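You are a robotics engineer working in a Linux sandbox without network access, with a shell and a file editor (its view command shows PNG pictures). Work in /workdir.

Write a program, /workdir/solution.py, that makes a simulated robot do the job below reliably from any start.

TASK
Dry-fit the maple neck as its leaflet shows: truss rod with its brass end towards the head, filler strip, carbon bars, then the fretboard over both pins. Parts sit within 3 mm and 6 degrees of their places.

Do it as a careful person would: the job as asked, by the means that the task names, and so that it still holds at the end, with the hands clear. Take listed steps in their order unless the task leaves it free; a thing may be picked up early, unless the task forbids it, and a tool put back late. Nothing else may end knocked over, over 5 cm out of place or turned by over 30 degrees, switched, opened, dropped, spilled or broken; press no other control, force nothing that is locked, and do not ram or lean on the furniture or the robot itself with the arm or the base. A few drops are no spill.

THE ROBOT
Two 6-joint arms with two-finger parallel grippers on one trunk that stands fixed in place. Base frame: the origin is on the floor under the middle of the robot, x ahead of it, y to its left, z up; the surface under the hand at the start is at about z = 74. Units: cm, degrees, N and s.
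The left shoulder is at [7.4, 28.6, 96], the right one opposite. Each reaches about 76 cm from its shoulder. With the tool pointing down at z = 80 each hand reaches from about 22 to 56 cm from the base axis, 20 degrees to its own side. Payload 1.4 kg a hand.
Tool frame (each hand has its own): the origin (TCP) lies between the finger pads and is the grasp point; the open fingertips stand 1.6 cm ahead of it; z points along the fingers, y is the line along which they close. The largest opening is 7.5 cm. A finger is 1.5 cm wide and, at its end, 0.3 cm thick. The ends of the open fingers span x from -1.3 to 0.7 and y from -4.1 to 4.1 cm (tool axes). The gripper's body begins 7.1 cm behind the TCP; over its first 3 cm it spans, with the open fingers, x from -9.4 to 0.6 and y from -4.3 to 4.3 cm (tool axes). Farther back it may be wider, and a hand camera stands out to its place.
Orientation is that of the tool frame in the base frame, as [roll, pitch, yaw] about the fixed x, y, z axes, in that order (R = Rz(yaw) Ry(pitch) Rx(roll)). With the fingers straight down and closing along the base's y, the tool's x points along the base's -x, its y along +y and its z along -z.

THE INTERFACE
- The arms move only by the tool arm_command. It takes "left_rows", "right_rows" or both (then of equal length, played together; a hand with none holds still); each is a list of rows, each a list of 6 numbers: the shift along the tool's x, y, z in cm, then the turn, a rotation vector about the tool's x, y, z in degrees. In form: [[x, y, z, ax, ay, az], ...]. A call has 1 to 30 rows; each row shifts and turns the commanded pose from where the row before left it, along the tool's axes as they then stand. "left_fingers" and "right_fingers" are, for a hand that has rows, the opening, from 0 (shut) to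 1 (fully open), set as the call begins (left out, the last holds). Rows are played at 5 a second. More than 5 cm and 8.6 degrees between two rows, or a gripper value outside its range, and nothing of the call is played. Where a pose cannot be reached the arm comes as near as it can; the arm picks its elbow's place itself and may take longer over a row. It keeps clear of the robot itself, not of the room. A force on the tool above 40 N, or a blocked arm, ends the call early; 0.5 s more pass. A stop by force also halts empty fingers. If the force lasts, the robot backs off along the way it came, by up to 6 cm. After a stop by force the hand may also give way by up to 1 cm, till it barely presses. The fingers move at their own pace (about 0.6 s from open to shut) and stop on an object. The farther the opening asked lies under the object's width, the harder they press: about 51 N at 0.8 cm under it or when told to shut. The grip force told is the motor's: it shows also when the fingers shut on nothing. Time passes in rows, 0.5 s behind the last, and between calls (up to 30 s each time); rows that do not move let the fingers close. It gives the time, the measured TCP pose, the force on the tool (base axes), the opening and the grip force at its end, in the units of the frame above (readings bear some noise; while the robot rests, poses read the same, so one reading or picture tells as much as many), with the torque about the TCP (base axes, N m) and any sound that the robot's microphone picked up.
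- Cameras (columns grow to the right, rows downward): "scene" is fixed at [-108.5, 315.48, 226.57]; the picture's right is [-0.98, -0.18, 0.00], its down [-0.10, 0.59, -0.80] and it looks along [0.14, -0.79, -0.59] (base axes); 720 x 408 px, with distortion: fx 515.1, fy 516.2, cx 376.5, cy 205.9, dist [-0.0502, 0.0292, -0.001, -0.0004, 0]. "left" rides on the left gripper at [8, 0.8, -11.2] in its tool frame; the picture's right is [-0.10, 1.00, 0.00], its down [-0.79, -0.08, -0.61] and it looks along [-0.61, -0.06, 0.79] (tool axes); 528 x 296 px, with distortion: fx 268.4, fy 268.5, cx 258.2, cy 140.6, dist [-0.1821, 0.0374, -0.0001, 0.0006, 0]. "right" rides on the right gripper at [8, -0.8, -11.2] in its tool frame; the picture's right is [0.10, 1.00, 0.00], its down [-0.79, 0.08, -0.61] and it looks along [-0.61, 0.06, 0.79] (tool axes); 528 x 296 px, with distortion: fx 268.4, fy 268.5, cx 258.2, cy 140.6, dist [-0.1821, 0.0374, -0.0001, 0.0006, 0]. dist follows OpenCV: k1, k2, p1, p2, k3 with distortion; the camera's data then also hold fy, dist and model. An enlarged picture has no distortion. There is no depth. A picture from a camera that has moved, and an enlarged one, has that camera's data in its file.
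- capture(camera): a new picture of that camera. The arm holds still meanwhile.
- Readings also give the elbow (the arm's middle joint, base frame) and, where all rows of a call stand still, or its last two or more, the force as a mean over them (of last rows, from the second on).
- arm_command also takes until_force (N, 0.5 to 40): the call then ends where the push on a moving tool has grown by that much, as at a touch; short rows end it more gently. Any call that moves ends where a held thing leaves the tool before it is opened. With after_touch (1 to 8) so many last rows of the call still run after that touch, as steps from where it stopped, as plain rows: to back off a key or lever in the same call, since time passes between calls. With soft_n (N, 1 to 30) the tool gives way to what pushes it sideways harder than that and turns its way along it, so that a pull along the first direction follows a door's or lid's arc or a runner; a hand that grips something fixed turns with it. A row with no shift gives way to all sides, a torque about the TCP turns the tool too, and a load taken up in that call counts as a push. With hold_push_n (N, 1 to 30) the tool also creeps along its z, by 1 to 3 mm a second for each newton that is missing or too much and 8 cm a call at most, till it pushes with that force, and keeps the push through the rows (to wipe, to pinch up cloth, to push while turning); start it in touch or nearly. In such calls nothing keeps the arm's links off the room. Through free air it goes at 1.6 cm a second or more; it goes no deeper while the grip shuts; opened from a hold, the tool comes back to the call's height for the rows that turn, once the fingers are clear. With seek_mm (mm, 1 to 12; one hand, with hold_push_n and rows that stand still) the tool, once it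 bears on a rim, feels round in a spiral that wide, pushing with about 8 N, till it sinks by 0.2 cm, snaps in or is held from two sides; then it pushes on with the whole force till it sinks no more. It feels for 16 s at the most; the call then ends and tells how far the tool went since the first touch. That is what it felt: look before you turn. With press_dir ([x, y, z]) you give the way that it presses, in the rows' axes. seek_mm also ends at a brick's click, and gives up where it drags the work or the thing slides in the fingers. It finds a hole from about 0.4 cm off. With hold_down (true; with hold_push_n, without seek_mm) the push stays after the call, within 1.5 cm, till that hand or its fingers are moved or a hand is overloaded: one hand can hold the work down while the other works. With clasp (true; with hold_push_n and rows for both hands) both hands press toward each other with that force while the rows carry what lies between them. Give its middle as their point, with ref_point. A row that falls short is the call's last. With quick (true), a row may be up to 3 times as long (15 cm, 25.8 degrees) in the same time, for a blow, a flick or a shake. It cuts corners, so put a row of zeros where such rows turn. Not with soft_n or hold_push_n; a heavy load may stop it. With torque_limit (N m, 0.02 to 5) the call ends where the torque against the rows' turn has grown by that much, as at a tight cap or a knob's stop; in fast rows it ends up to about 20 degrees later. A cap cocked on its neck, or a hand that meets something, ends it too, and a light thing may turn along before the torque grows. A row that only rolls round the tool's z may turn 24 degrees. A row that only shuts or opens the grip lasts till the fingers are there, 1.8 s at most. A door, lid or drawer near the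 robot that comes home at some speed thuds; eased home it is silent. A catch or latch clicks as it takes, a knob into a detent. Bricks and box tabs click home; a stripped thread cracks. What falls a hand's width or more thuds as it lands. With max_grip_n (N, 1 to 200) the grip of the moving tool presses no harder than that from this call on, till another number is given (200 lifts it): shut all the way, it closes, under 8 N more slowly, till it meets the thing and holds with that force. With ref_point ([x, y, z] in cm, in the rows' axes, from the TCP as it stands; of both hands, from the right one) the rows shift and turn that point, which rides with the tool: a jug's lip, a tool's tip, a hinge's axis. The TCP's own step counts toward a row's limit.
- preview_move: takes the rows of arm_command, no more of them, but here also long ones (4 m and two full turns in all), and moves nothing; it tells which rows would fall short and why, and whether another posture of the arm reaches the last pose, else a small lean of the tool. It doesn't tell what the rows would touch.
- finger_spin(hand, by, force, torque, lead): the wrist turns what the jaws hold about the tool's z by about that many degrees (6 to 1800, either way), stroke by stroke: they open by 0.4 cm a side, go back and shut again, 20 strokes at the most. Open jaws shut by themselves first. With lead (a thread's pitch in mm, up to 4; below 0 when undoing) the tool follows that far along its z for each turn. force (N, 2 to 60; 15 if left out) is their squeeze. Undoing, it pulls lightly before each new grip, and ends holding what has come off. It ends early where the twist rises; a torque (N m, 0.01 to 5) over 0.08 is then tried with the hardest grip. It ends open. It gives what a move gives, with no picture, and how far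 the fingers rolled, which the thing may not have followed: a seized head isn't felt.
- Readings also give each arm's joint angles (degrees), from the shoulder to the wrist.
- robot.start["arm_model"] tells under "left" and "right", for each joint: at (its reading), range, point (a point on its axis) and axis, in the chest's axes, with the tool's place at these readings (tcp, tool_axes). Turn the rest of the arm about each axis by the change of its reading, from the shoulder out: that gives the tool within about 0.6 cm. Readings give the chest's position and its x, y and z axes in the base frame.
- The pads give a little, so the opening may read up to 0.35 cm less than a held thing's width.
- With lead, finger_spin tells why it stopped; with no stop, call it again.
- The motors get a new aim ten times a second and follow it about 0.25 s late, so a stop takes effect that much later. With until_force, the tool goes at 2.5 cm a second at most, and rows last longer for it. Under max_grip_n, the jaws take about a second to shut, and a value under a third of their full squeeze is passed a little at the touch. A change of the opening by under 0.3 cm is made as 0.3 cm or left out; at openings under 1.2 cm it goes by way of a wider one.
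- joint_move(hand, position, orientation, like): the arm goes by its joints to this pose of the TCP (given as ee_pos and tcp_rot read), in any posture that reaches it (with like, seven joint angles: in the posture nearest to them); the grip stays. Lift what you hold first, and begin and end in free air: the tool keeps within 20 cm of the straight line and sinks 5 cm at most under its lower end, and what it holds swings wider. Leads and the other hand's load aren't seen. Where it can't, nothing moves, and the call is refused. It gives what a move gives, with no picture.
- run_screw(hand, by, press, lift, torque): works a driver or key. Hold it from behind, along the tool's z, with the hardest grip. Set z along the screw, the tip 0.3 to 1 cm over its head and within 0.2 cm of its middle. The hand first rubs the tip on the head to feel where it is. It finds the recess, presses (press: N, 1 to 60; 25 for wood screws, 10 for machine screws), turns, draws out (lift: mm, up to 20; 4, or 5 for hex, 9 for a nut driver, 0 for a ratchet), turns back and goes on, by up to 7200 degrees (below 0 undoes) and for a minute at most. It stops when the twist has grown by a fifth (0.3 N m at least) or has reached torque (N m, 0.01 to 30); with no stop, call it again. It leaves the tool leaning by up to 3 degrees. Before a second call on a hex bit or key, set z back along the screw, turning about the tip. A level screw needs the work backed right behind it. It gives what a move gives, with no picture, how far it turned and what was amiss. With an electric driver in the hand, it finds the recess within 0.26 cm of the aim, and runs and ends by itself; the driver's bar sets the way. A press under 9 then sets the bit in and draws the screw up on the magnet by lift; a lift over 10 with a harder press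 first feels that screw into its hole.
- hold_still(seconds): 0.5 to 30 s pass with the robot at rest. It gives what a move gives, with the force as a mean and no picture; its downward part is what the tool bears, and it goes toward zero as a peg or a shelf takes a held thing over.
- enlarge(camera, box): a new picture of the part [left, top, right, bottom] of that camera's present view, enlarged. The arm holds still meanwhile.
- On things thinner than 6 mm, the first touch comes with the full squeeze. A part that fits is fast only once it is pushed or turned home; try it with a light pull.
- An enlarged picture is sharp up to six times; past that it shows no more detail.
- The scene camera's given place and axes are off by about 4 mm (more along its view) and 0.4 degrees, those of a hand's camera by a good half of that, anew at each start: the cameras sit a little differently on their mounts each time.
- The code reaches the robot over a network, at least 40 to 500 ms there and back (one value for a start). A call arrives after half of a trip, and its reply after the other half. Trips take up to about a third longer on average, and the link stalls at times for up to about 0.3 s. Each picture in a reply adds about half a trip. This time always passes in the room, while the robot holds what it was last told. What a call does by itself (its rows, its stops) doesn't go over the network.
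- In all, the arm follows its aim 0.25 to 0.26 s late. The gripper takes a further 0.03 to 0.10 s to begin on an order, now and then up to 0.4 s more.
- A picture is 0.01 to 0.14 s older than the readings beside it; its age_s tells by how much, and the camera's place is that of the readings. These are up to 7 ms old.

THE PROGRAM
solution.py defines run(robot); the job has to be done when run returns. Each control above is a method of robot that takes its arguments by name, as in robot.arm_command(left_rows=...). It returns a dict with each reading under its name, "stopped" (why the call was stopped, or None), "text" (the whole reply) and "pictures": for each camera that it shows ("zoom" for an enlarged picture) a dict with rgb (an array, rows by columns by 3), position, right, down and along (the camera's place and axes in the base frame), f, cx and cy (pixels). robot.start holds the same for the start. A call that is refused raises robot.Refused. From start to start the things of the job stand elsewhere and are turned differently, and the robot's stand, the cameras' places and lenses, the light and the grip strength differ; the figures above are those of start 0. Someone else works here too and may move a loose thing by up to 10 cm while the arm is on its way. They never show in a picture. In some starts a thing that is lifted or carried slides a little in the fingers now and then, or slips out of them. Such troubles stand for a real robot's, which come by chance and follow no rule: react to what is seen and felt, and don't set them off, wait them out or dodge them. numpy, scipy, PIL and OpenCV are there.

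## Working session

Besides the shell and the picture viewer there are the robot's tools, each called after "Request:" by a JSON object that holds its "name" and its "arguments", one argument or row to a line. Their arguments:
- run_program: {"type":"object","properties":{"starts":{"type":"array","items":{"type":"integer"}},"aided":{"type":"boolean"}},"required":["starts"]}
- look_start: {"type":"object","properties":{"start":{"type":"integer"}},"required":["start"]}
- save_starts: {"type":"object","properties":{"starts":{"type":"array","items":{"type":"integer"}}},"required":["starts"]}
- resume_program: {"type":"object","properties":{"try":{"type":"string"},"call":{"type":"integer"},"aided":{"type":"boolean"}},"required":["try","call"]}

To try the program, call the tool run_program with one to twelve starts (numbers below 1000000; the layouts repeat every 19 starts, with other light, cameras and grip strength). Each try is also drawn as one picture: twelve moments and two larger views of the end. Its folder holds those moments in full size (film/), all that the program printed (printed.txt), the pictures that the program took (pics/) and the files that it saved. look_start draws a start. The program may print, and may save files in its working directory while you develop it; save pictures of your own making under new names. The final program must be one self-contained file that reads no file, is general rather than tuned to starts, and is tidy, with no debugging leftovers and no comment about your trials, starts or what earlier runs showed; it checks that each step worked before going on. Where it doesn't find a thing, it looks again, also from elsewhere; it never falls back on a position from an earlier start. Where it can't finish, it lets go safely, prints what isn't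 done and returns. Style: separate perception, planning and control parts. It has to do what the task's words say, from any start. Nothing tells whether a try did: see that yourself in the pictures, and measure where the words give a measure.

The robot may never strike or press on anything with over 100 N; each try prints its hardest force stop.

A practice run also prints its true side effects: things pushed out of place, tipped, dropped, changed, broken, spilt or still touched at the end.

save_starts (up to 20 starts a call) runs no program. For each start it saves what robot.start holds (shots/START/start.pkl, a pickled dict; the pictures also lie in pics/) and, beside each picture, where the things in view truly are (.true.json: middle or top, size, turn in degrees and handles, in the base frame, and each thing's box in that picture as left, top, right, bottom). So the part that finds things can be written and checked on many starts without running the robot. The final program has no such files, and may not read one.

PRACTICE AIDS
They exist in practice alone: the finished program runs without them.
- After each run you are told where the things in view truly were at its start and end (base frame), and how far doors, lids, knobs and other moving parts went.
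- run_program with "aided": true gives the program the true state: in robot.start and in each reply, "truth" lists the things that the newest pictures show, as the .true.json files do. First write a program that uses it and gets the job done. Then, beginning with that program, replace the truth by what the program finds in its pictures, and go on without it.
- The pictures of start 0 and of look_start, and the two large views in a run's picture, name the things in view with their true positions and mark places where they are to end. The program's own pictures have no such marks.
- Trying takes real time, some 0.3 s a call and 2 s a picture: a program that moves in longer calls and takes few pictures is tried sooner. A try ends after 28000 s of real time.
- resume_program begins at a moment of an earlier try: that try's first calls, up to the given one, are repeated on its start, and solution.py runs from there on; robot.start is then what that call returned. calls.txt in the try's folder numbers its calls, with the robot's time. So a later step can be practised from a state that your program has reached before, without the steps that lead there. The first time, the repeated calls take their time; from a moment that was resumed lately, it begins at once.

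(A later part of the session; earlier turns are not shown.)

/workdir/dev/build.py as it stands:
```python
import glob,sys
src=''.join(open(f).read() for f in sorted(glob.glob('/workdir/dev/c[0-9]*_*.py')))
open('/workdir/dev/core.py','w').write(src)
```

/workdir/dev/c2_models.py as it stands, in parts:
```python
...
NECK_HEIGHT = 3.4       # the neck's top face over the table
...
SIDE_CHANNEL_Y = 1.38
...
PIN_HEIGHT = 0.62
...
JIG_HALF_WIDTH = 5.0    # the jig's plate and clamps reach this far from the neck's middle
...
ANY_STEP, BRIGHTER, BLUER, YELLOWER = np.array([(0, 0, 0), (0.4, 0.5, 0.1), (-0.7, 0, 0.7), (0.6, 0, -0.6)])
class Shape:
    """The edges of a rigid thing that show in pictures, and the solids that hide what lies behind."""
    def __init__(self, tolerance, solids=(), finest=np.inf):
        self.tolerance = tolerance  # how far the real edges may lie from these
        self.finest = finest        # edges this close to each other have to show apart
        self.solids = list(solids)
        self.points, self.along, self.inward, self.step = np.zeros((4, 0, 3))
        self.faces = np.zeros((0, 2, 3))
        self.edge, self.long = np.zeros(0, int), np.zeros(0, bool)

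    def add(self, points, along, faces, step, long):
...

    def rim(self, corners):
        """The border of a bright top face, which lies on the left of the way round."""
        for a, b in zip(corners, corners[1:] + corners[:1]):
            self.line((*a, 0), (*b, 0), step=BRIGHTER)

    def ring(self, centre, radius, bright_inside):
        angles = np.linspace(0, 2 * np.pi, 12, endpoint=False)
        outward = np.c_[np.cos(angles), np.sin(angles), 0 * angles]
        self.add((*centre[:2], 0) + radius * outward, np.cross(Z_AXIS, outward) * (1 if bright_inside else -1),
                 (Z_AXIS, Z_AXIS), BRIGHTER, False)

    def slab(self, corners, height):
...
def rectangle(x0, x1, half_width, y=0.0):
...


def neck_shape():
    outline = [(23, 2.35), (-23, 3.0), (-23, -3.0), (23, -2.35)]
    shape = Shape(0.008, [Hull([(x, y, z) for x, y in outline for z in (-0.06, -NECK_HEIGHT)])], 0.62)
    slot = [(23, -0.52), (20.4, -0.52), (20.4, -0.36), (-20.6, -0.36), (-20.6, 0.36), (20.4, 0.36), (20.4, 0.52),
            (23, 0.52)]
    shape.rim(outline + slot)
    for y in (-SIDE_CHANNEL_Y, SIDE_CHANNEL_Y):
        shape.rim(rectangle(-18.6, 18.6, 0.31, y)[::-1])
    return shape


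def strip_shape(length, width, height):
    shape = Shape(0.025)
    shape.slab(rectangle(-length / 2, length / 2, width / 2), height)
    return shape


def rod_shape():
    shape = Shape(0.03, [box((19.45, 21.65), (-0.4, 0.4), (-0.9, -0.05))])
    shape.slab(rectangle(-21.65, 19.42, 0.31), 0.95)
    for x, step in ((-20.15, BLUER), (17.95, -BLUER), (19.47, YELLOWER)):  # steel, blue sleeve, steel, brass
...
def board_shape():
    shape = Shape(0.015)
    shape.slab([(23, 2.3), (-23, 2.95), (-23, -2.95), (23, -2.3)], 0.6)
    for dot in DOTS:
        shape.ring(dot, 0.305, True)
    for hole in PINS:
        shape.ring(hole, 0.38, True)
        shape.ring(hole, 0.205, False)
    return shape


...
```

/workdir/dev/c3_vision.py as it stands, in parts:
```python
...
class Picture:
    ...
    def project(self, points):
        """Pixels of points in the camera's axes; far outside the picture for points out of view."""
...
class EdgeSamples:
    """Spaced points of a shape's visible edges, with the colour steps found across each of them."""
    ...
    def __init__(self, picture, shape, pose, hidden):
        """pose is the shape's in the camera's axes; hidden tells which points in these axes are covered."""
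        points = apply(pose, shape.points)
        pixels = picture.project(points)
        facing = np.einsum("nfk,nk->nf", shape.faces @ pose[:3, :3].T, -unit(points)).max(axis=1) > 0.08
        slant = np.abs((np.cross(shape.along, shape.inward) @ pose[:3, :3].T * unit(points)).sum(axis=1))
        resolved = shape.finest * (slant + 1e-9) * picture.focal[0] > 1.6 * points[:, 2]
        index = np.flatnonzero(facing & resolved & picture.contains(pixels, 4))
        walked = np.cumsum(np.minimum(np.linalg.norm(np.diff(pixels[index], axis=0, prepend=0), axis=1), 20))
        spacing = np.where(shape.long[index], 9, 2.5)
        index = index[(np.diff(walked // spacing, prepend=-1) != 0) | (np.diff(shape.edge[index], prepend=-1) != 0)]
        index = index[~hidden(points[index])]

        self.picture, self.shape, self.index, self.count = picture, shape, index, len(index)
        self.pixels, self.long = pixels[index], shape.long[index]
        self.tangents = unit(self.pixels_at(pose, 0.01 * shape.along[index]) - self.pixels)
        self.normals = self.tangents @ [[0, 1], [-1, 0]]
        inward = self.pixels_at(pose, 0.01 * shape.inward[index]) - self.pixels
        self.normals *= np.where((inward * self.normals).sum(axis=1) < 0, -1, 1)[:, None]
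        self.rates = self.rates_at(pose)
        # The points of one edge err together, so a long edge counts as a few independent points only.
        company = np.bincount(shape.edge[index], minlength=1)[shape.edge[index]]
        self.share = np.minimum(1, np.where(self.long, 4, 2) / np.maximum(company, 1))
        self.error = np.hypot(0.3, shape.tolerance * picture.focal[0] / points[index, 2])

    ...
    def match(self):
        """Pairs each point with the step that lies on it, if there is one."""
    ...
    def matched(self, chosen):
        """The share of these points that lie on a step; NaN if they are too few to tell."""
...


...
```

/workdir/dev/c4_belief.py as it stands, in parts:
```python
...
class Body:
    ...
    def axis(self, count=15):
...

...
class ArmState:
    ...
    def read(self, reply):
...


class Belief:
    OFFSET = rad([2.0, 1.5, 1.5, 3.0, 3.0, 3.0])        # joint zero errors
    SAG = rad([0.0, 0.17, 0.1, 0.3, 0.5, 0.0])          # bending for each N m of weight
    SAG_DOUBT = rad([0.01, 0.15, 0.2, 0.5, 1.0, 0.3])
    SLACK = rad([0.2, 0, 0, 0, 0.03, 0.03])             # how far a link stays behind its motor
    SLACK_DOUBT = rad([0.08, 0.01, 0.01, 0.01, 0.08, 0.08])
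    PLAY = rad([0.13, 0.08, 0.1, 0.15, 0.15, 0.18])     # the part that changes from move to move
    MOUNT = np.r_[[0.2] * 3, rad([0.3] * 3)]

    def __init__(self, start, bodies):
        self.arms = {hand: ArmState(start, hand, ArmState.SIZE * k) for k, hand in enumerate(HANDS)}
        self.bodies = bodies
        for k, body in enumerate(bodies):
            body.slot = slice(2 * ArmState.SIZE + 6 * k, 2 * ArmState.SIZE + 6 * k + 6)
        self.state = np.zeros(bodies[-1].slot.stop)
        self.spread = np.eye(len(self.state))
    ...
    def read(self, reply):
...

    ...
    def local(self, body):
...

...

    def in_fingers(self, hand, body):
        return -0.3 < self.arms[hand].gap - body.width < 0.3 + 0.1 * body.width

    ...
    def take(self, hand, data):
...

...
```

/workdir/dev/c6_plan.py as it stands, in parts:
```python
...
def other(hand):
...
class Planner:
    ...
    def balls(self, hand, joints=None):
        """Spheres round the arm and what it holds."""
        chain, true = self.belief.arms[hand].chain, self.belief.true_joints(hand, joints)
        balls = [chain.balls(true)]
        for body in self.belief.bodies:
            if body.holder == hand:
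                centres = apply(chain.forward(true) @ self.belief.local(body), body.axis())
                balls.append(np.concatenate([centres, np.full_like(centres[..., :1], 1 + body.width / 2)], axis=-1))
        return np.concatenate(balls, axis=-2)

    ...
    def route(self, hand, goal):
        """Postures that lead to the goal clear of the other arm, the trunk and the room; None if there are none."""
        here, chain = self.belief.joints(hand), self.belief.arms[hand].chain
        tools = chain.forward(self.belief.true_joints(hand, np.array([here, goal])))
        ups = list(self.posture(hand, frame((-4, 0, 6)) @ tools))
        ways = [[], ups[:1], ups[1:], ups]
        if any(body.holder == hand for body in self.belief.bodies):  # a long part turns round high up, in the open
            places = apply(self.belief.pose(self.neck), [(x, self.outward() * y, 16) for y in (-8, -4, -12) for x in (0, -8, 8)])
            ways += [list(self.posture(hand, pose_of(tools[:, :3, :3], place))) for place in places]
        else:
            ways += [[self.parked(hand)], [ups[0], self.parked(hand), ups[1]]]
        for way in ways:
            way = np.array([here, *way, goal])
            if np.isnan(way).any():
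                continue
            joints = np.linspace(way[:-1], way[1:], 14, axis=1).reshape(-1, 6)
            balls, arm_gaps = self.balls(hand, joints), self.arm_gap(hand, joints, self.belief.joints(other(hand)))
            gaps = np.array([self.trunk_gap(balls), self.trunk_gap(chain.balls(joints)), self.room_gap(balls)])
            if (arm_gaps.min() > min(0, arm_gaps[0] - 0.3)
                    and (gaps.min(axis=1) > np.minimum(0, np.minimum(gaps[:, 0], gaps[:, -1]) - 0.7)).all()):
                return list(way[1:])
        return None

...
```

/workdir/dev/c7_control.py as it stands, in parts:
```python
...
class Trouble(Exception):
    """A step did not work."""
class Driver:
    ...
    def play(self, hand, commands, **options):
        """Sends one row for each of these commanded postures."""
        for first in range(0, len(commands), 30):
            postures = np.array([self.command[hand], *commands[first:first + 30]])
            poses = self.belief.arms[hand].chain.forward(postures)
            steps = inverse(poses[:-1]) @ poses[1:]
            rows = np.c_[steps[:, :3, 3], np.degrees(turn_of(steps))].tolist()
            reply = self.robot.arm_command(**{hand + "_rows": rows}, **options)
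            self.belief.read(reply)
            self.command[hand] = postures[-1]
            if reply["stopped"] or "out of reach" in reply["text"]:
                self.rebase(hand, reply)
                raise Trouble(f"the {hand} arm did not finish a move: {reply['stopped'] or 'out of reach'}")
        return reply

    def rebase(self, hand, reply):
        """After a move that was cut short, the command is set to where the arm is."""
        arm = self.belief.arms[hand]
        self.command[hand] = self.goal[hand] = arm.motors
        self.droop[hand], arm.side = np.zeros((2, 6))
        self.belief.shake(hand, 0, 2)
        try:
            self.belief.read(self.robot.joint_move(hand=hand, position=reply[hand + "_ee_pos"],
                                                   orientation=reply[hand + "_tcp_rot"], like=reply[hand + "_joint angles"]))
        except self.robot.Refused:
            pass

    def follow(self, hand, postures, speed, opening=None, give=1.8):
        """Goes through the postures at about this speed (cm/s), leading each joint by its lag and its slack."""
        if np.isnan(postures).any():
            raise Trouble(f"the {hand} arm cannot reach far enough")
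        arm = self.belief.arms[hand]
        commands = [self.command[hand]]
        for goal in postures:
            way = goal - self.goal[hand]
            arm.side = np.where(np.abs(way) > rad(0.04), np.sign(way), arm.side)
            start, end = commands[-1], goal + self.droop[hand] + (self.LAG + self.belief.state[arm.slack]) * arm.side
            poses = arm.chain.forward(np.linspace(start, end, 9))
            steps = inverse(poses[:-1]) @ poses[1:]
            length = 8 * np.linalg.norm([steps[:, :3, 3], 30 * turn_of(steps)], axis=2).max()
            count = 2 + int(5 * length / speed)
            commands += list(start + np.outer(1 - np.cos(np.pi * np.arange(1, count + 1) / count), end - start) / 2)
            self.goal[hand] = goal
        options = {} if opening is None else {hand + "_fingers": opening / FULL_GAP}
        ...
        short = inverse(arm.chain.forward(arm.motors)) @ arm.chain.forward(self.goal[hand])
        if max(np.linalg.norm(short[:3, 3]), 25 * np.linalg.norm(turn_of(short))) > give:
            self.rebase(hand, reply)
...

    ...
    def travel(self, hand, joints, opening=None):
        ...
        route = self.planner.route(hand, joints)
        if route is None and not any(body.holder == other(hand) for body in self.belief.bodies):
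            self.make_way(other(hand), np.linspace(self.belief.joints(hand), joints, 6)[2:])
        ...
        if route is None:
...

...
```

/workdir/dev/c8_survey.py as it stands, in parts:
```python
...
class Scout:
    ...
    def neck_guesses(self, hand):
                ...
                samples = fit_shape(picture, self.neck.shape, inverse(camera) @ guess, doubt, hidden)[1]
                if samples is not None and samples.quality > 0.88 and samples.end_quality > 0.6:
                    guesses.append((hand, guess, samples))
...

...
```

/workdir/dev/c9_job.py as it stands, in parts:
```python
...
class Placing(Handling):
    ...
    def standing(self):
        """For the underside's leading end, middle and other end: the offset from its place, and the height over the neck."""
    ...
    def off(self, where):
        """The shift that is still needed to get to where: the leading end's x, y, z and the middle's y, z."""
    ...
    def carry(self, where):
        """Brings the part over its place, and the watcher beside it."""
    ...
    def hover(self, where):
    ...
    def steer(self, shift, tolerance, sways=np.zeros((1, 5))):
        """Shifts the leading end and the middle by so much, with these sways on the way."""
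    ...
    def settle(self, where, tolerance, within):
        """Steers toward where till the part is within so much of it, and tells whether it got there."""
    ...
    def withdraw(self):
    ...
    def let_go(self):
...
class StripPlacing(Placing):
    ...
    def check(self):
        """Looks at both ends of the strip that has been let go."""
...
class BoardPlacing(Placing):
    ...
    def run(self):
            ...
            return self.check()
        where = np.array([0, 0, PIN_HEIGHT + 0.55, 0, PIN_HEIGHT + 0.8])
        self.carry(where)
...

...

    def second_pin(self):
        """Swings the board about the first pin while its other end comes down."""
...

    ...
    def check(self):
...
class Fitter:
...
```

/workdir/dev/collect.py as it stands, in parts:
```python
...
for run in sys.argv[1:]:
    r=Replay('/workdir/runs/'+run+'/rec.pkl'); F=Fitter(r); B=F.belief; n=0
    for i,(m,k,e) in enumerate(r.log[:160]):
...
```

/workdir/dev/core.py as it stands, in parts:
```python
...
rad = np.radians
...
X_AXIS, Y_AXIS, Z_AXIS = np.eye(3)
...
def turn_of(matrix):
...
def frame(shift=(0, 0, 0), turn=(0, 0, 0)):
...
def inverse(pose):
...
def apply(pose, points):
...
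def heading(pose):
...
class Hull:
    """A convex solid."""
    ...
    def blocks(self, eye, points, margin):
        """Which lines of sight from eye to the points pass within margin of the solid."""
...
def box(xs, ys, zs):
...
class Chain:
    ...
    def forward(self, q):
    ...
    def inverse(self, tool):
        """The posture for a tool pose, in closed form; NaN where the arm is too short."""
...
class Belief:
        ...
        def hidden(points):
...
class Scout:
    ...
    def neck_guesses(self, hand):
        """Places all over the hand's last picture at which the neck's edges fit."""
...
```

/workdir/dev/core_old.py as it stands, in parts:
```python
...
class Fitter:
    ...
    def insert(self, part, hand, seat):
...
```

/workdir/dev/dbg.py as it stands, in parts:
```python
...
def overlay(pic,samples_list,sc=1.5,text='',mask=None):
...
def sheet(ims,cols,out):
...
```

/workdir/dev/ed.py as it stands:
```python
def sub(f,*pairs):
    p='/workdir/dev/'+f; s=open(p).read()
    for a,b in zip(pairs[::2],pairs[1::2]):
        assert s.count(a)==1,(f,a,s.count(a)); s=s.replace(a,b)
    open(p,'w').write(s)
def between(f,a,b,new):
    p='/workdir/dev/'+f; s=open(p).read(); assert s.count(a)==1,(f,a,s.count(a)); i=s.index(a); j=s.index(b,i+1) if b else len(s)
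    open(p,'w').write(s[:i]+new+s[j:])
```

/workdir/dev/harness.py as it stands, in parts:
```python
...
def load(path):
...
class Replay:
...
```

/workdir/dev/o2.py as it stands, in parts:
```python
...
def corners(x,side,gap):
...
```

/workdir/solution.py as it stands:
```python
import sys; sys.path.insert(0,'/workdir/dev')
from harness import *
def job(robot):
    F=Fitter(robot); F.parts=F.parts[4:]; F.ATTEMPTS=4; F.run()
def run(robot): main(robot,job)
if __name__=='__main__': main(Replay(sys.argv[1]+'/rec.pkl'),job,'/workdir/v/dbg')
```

View /workdir/v/s.png

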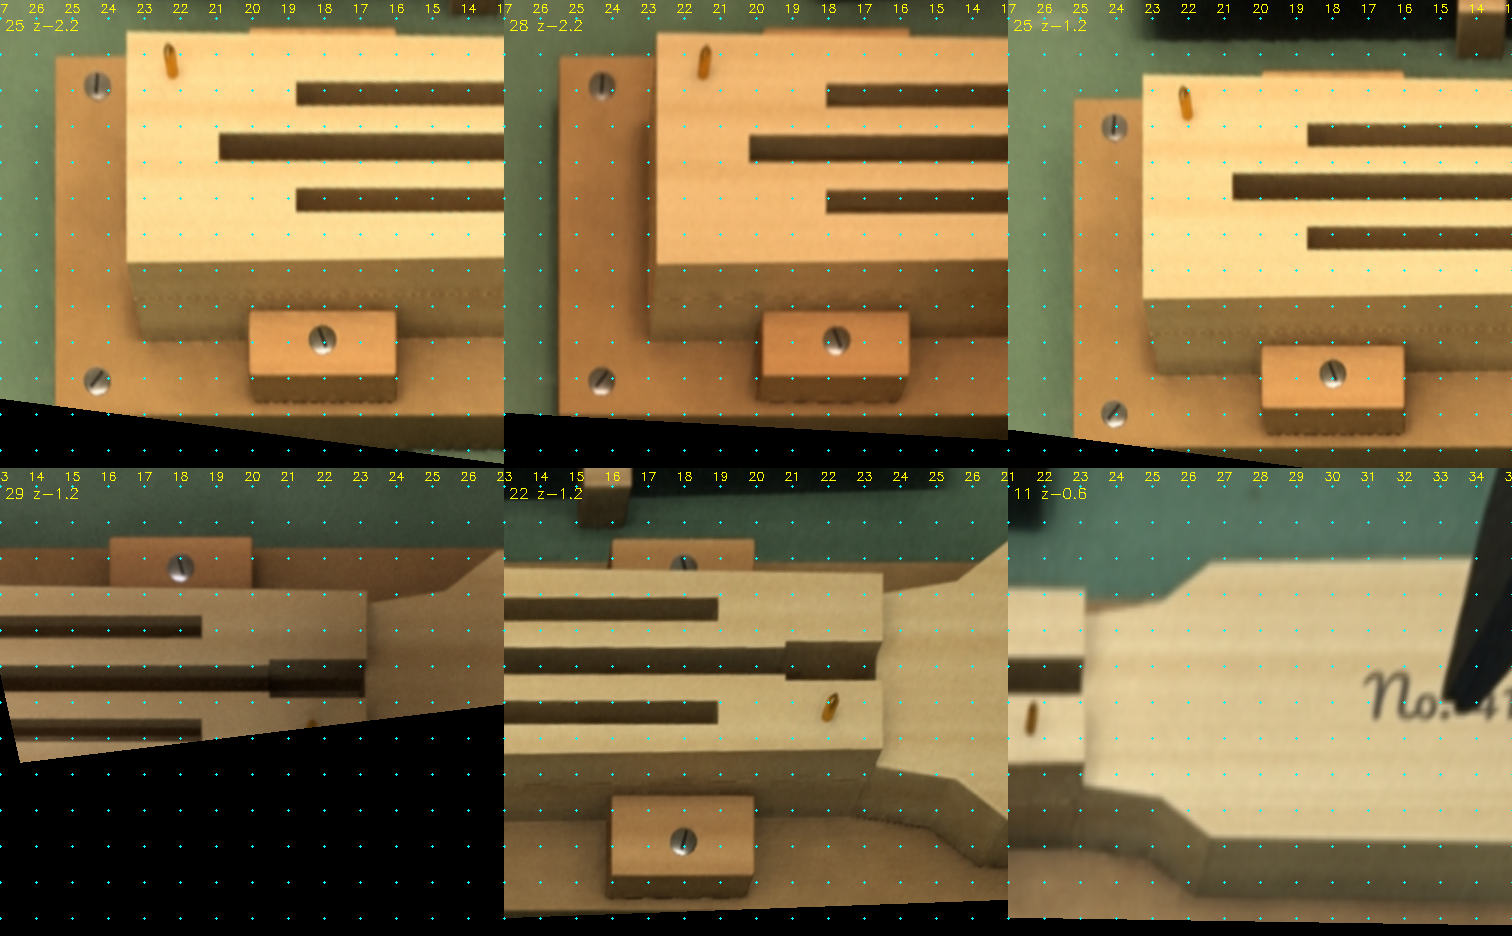

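```bash
cd /workdir/dev && PYTHONPATH=. python3 - <<'EOF'
from ed import *
sub('c3_vision.py','''        index = index[~hidden(points[index])]
''','''        index = index[~hidden(points[index])]
        for solid in shape.solids:
            index = index[~solid.blocks(inverse(pose)[:3, 3], shape.points[index], -0.04)]
''')
sub('c2_models.py','''    def ring(self, centre, radius, bright_inside):
        angles = np.linspace(0, 2 * np.pi, 12, endpoint=False)
        outward = np.c_[np.cos(angles), np.sin(angles), 0 * angles]
        self.add((*centre[:2], 0) + radius * outward, np.cross(Z_AXIS, outward) * (1 if bright_inside else -1),
                 (Z_AXIS, Z_AXIS), BRIGHTER, False)
''','''    def ring(self, centre, radius, step):
        """A level circle; step is the change of colour toward its inside."""
        angles = np.linspace(0, 2 * np.pi, 12, endpoint=False)
        outward = np.c_[np.cos(angles), np.sin(angles), 0 * angles]
        self.add(centre + radius * outward, np.cross(Z_AXIS, outward), (Z_AXIS, Z_AXIS), step, False)
''','''        shape.ring(dot, 0.305, True)''','''        shape.ring((*dot, 0), 0.305, BRIGHTER)''','''        shape.ring(hole, 0.38, True)
        shape.ring(hole, 0.205, False)''','''        shape.ring(hole, 0.38, BRIGHTER)
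        shape.ring(hole, 0.205, -BRIGHTER)''')
EOF
python3 build.py; cat > /tmp/j3.py <<'EOF'
import sys; sys.path.insert(0,'/workdir/dev')
from harness import *
from scipy.optimize import least_squares
P=pickle.load(open('/workdir/dev/neckpics.pkl','rb'))
names='pz pw px cz cy c0 c1 sx sy sz sr tx ty ty2 tz tr'.split()
p0=np.array([-2.2,5,-25.5,-1.35,4.7,16,20,-24.3,4.1,-2.15,.38,18,3.8,3.8,-1.3,.38])
def make(p):
    pz,pw,px,cz,cy,c0,c1,sx,sy,sz,sr,tx,ty,ty2,tz,tr=p
    s=neck_shape()
    n=len(s.points)
    def line(a,b,faces,step,count):
        a,b=np.array(a,float),np.array(b,float); L=np.linalg.norm(b-a); t=np.linspace(.25,L-.25,count)/L
        s.add(a+np.outer(t,b-a),(b-a)/L,faces,step,L>8)
    cs=[(23,pw),(px,pw),(px,-pw),(23,-pw)]
    for a,b,c in zip(cs,cs[1:],(400,80,400)): line((*a,pz),(*b,pz),(Z_AXIS,Z_AXIS),ANY_STEP,c)
    for e,side in itertools.product((-1,1),(-1,1)):
        cs=[(e*c0,side*3.1),(e*c0,side*cy),(e*c1,side*cy),(e*c1,side*3.1)]
        if e*side>0: cs=cs[::-1]
        for a,b,c in zip(cs,cs[1:],(10,30,10)): line((*a,cz),(*b,cz),(Z_AXIS,Z_AXIS),ANY_STEP,c)
        s.ring((e*tx,side*(ty if e>0 else ty2),tz),tr,BLUER)
        s.solids.append(box((e*16,e*20),(side*3,side*4.7),(-2.2,-1.4)))
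        if e<0: s.ring((sx,side*sy,sz),sr,BLUER)
    return s,n
pics=[]
for k,(run,i,d,T) in enumerate(P):
    d['rgb']=cv2.imdecode(d['rgb'],1); p=Picture(d)
    if p.focal[0]>600 or k in(20,23,27,13,10): pics.append([k,p,T])
no=lambda q:np.zeros(len(q),bool)
p=p0.copy()
for it in range(4):
    s,n=make(p); S=[]
    for k,pic,T in pics:
        e=EdgeSamples(pic,s,T,no); e.error=e.error*(3 if it<1 else 1); e.match(); S.append(e)
    def res(v):
        pts=make(v[:len(p)])[0].points; out=[]
        for j,e in enumerate(S):
            t=v[len(p)+6*j:][:6]; T=pics[j][2]@frame(t[:3],t[3:]/30)
            o=((e.picture.project(apply(T,pts[e.index]))-e.pixels)*e.normals).sum(1)
            out.append((o-e.found)*np.sqrt(e.weights*e.share)/.3)
        return np.concatenate(out+[(v[:len(p)]-p0)/.3])
    r=least_squares(res,np.r_[p,np.zeros(6*len(S))],loss='soft_l1',max_nfev=4); p=r.x[:len(p)]
    for j in range(len(S)): t=r.x[len(p)+6*j:][:6]; pics[j][2]=pics[j][2]@frame(t[:3],t[3:]/30)
    print(dict(zip(names,p.round(3).tolist())))
print(np.sqrt(np.diag(np.linalg.inv(r.jac.T@r.jac)))[:len(p)].round(3))
s,n=make(p); ims=[]
for k,pic,T in pics:
    e=EdgeSamples(pic,s,T,no); e.match(); ims.append(overlay(pic,[e],1,f'{k} {e.quality:.2f} {e.end_quality:.2f} jig {e.matched(e.index>=n):.2f}'))
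sheet(ims[:12],3,'/workdir/v/s.png')
EOF
time python3 /tmp/j3.py
```

```text
{'pz': -2.22, 'pw': 5.003, 'px': -25.536, 'cz': -1.336, 'cy': 4.69, 'c0': 16.013, 'c1': 19.98, 'sx': -24.312, 'sy': 4.095, 'sz': -2.162, 'sr': 0.376, 'tx': 17.999, 'ty': 3.807, 'ty2': 3.801, 'tz': -1.273, 'tr': 0.371}
{'pz': -2.232, 'pw': 4.997, 'px': -25.479, 'cz': -1.338, 'cy': 4.691, 'c0': 16.019, 'c1': 19.978, 'sx': -24.309, 'sy': 4.095, 'sz': -2.169, 'sr': 0.373, 'tx': 17.999, 'ty': 3.807, 'ty2': 3.804, 'tz': -1.271, 'tr': 0.371}
{'pz': -2.237, 'pw': 4.993, 'px': -25.484, 'cz': -1.338, 'cy': 4.69, 'c0': 16.018, 'c1': 19.977, 'sx': -24.308, 'sy': 4.096, 'sz': -2.17, 'sr': 0.373, 'tx': 17.999, 'ty': 3.807, 'ty2': 3.804, 'tz': -1.271, 'tr': 0.371}
{'pz': -2.239, 'pw': 4.992, 'px': -25.485, 'cz': -1.339, 'cy': 4.69, 'c0': 16.018, 'c1': 19.978, 'sx': -24.308, 'sy': 4.097, 'sz': -2.172, 'sr': 0.373, 'tx': 18.0, 'ty': 3.807, 'ty2': 3.806, 'tz': -1.271, 'tr': 0.37}
[0.   0.   0.01 0.   0.   0.   0.   0.01 0.01 0.01 0.   0.   0.01 0.01 0.01 0.  ]
real	0m10.691s
user	0m13.231s
sys	0m0.168s
```

View /workdir/v/s.png

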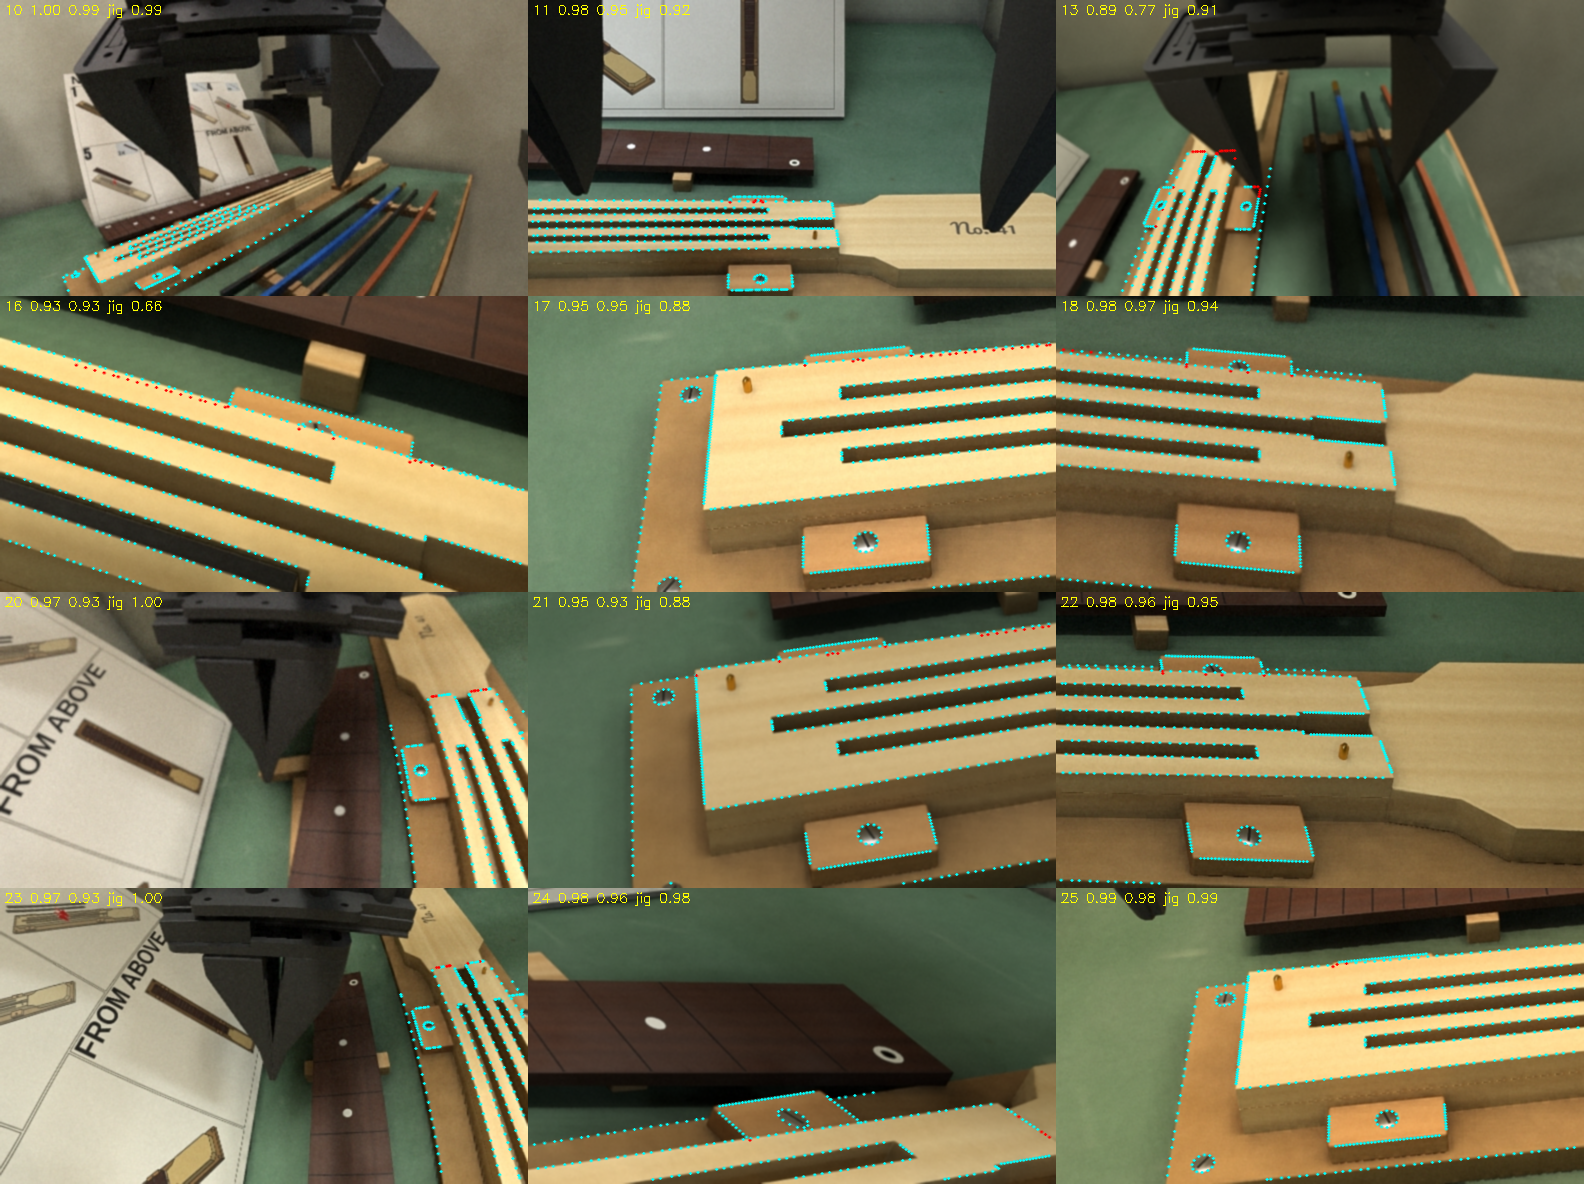

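```bash
cd /workdir/dev && PYTHONPATH=. python3 - <<'EOF'
from ed import *
sub('c3_vision.py','''        for solid in shape.solids:
            index = index[~solid.blocks(inverse(pose)[:3, 3], shape.points[index], -0.04)]
''','''        for solid in shape.screens:
            index = index[~solid.blocks(inverse(pose)[:3, 3], shape.points[index], 0.05)]
''')
sub('c2_models.py','''        self.solids = list(solids)
''','''        self.solids = list(solids)
        self.screens = []           # the solids that may hide some of the thing's own edges
''','''    def rim(self, corners):
        """The border of a bright top face, which lies on the left of the way round."""
        for a, b in zip(corners, corners[1:] + corners[:1]):
            self.line((*a, 0), (*b, 0), step=BRIGHTER)
''','''    def border(self, corners, z=0.0, step=ANY_STEP):
        """Edges from corner to corner of a level face, which lies on the left of the way."""
        for a, b in zip(corners, corners[1:]):
            self.line((*a, z), (*b, z), step=step)
''')
between('c2_models.py','def neck_shape():','def strip_shape','''def neck_shape():
    """The neck on its jig, which still shows when the board covers the neck."""
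    outline = [(23, 2.35), (-23, 3.0), (-23, -3.0), (23, -2.35)]
    shape = Shape(0.008, [Hull([(x, y, z) for x, y in outline for z in (-0.06, -NECK_HEIGHT)])], 0.62)
    slot = [(23, -0.52), (20.4, -0.52), (20.4, -0.36), (-20.6, -0.36), (-20.6, 0.36), (20.4, 0.36), (20.4, 0.52),
            (23, 0.52)]
    for rim in (outline + slot, *(rectangle(-18.6, 18.6, 0.31, side * SIDE_CHANNEL_Y)[::-1] for side in (-1, 1))):
        shape.border(rim + rim[:1], step=BRIGHTER)
    shape.border(np.roll(rectangle(-25.49, 23, JIG_HALF_WIDTH), 2, axis=0).tolist(), -2.23)
    for side in (-1, 1):
        shape.ring((-24.31, 4.1 * side, -2.17), 0.37, BLUER)
        for x in (-18, 18):  # a clamp and its screw
            shape.border([(x + side * dx, side * y) for dx, y in ((1.98, 3.1), (1.98, 4.69), (-1.98, 4.69), (-1.98, 3.1))], -1.34)
            shape.ring((x, 3.8 * side, -1.27), 0.37, BLUER)
            shape.solids.append(box((x - 2, x + 2), (2.4 * side, 4.7 * side), (-2.2, -1.4)))
    shape.screens = shape.solids
    return shape


''')
between('c9_job.py','''        where = np.array([0, 0, PIN_HEIGHT + 0.55''','    def second_pin','''        for short, width in ((0.25, 0.15), (0.35, 0.25), (0.15, 0.25), (0.3, 0.35)):
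            where = np.array([-short * self.lead, 0, PIN_HEIGHT + 0.55, 0, PIN_HEIGHT + 0.8])
            if width == 0.15:
                self.carry(where)
            self.hover(where)
            if self.first_pin(where, width) and self.second_pin():
                self.let_go()
                return self.check()
            self.withdraw()
        raise Trouble("the fretboard did not go over its pins")

    def first_pin(self, where, width):
        """Lowers the leading end on its pin, short of the hole. Pressed down it slides on, and swaying it finds the hole."""
        self.settle(where - (0, 0, 0.3, 0, 0), (0.07, 0.05, 0.2, 0.1, 0.6), (0.12, 0.1, 0.25, 0.2, 1))
        sways = np.outer(np.r_[self.ZIGZAG[:4], self.ZIGZAG], (0, width, 0, 0, 0))
        self.steer(self.off(where - (0, 0, where[2] + 0.1, 0, 0.3)), (0.08, 0.06, 0.15, 0.15, 0.6), sways)
        return self.standing()[0, 2] < self.ON_PIN

''')
sub('c9_job.py','''        for short, width in ((0.25, 0.15), (0.35, 0.25), (0.15, 0.25), (0.3, 0.35)):
            where = np.array([-short * self.lead, 0, PIN_HEIGHT + 0.55, 0, PIN_HEIGHT + 0.8])
            if width == 0.15:
                self.carry(where)
''','''        above = np.array([0, 0, PIN_HEIGHT + 0.55, 0, PIN_HEIGHT + 0.8])
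        self.carry(above)
        for short, width in ((0.25, 0.15), (0.35, 0.25), (0.15, 0.25), (0.3, 0.35)):
            where = above - (short * self.lead, 0, 0, 0, 0)
''')
sub('c7_control.py','''opening=None, give=1.8):
        """Goes through the postures at about this speed (cm/s), leading each joint by its lag and its slack."""
''','''opening=None, give=1.8):
        """Goes through the postures at about this speed (cm/s), leading each joint by its lag and its slack.

        The tool may end this far (give) from its goal, and a little farther with a load.
        """
''','''np.linalg.norm(turn_of(short))) > give:''','''np.linalg.norm(turn_of(short))) > give + bool(self.belief.held(hand)):''',
'''not any(body.holder == other(hand) for body in self.belief.bodies):''','''not self.belief.held(other(hand)):''')
sub('c4_belief.py','''    def in_fingers(''','''    def held(self, hand):
        return [body for body in self.bodies if body.holder == hand]

    def in_fingers(''','MOUNT = np.r_[[0.2] * 3, rad([0.3] * 3)]','MOUNT = np.r_[0.2, 0.2, 0.3, rad([0.3] * 3)]')
sub('c6_plan.py','''        for body in self.belief.bodies:
            if body.holder == hand:
                centres = apply(chain.forward(true) @ self.belief.local(body), body.axis())
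                balls.append(np.concatenate([centres, np.full_like(centres[..., :1], 1 + body.width / 2)], axis=-1))
''','''        for body in self.belief.held(hand):
            centres = apply(chain.forward(true) @ self.belief.local(body), body.axis())
            balls.append(np.concatenate([centres, np.full_like(centres[..., :1], 1 + body.width / 2)], axis=-1))
''','''if any(body.holder == hand for body in self.belief.bodies):  # a long''','''if self.belief.held(hand):  # a long''')
EOF
python3 build.py; cat > /tmp/g.py <<'EOF'
import sys; sys.path.insert(0,'/workdir/dev')
from harness import *
core.say=core.tell=lambda *a:None
for run in sys.argv[1:]:
    r=Replay('/workdir/runs/'+run+'/rec.pkl'); F=Fitter(r); B=F.belief; n=0
    for i,(m,k,e) in enumerate(r.log[:7]):
        if m in('arm_command','joint_move'): B.read(e)
        if m=='capture':
            h=k['camera']; B.take(h,list(e['pictures'].values())[0]); t=time.time()
            G=sorted(F.scout.neck_guesses(h),key=lambda g:-g[2].evidence)
            print(run,h,'%.1fs'%(time.time()-t),[(round(g[2].evidence),round(g[2].quality,2),round(g[2].end_quality,2),int(np.degrees(heading(g[1]))),int(g[1][1,3])) for g in G[:6]].__repr__().replace('np.float64',''))
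EOF
python3 /tmp/g.py 015_start11 015_start3 015_start9 015_start18 015_start5 014_start4 014_start0 014_start2
```

```text
015_start11 left 1.9s [(63, (0.96), (0.9), -90, 2), (63, (0.95), (0.89), -90, -3), (63, (0.95), (0.89), -90, 0)]
015_start11 right 1.4s [(62, (0.96), (0.9), -88, -3), (62, (0.96), (0.89), -88, 2), (61, (0.95), (0.89), -88, 0)]
015_start3 left 1.7s [(59, (0.94), (0.86), -87, -6), (59, (0.93), (0.85), -87, 0), (58, (0.93), (0.84), -87, -3)]
015_start3 right 1.3s [(67, (0.97), (0.94), -84, -9), (66, (0.97), (0.94), -84, -12), (66, (0.97), (0.93), -84, -6)]
015_start9 left 1.9s [(56, (0.94), (0.87), -90, 0), (54, (0.94), (0.85), -90, -3), (54, (0.94), (0.85), -90, 2)]
015_start9 right 1.3s [(58, (0.96), (0.91), -87, -2), (57, (0.95), (0.9), -87, 0), (57, (0.96), (0.9), -87, -5)]
015_start18 left 1.6s [(51, (0.94), (0.85), -94, -9), (51, (0.94), (0.84), -94, -6)]
015_start18 right 0.4s []
015_start5 left 0.4s []
015_start5 right 1.4s [(54, (0.93), (0.87), -85, -9), (53, (0.92), (0.85), -85, -12)]
014_start4 left 1.6s [(39, (0.93), (0.82), -48, 16), (39, (0.94), (0.82), -48, 14), (39, (0.93), (0.81), -48, 18)]
014_start4 right 1.7s [(41, (0.94), (0.84), -46, 20), (41, (0.94), (0.84), -46, 18)]
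014_start0 left 2.0s [(60, (0.94), (0.89), -88, 0), (60, (0.94), (0.89), -88, 2), (58, (0.94), (0.89), -88, -3)]
014_start0 right 1.3s [(58, (0.96), (0.95), -90, -4)]
014_start2 left 1.2s [(59, (0.94), (0.86), -93, -7), (58, (0.94), (0.86), -93, -4)]
014_start2 right 1.3s [(66, (0.97), (0.94), -91, -6), (66, (0.97), (0.94), -91, -9)]
```

```bash
cd /workdir/dev && sed -i 's/samples.quality > 0.88 and/samples.quality > 0.86 and/' c8_survey.py && python3 build.py && cd .. && sed -i 's/F.ATTEMPTS=4/F.ATTEMPTS=3/' solution.py
```

```text
(no output)
```

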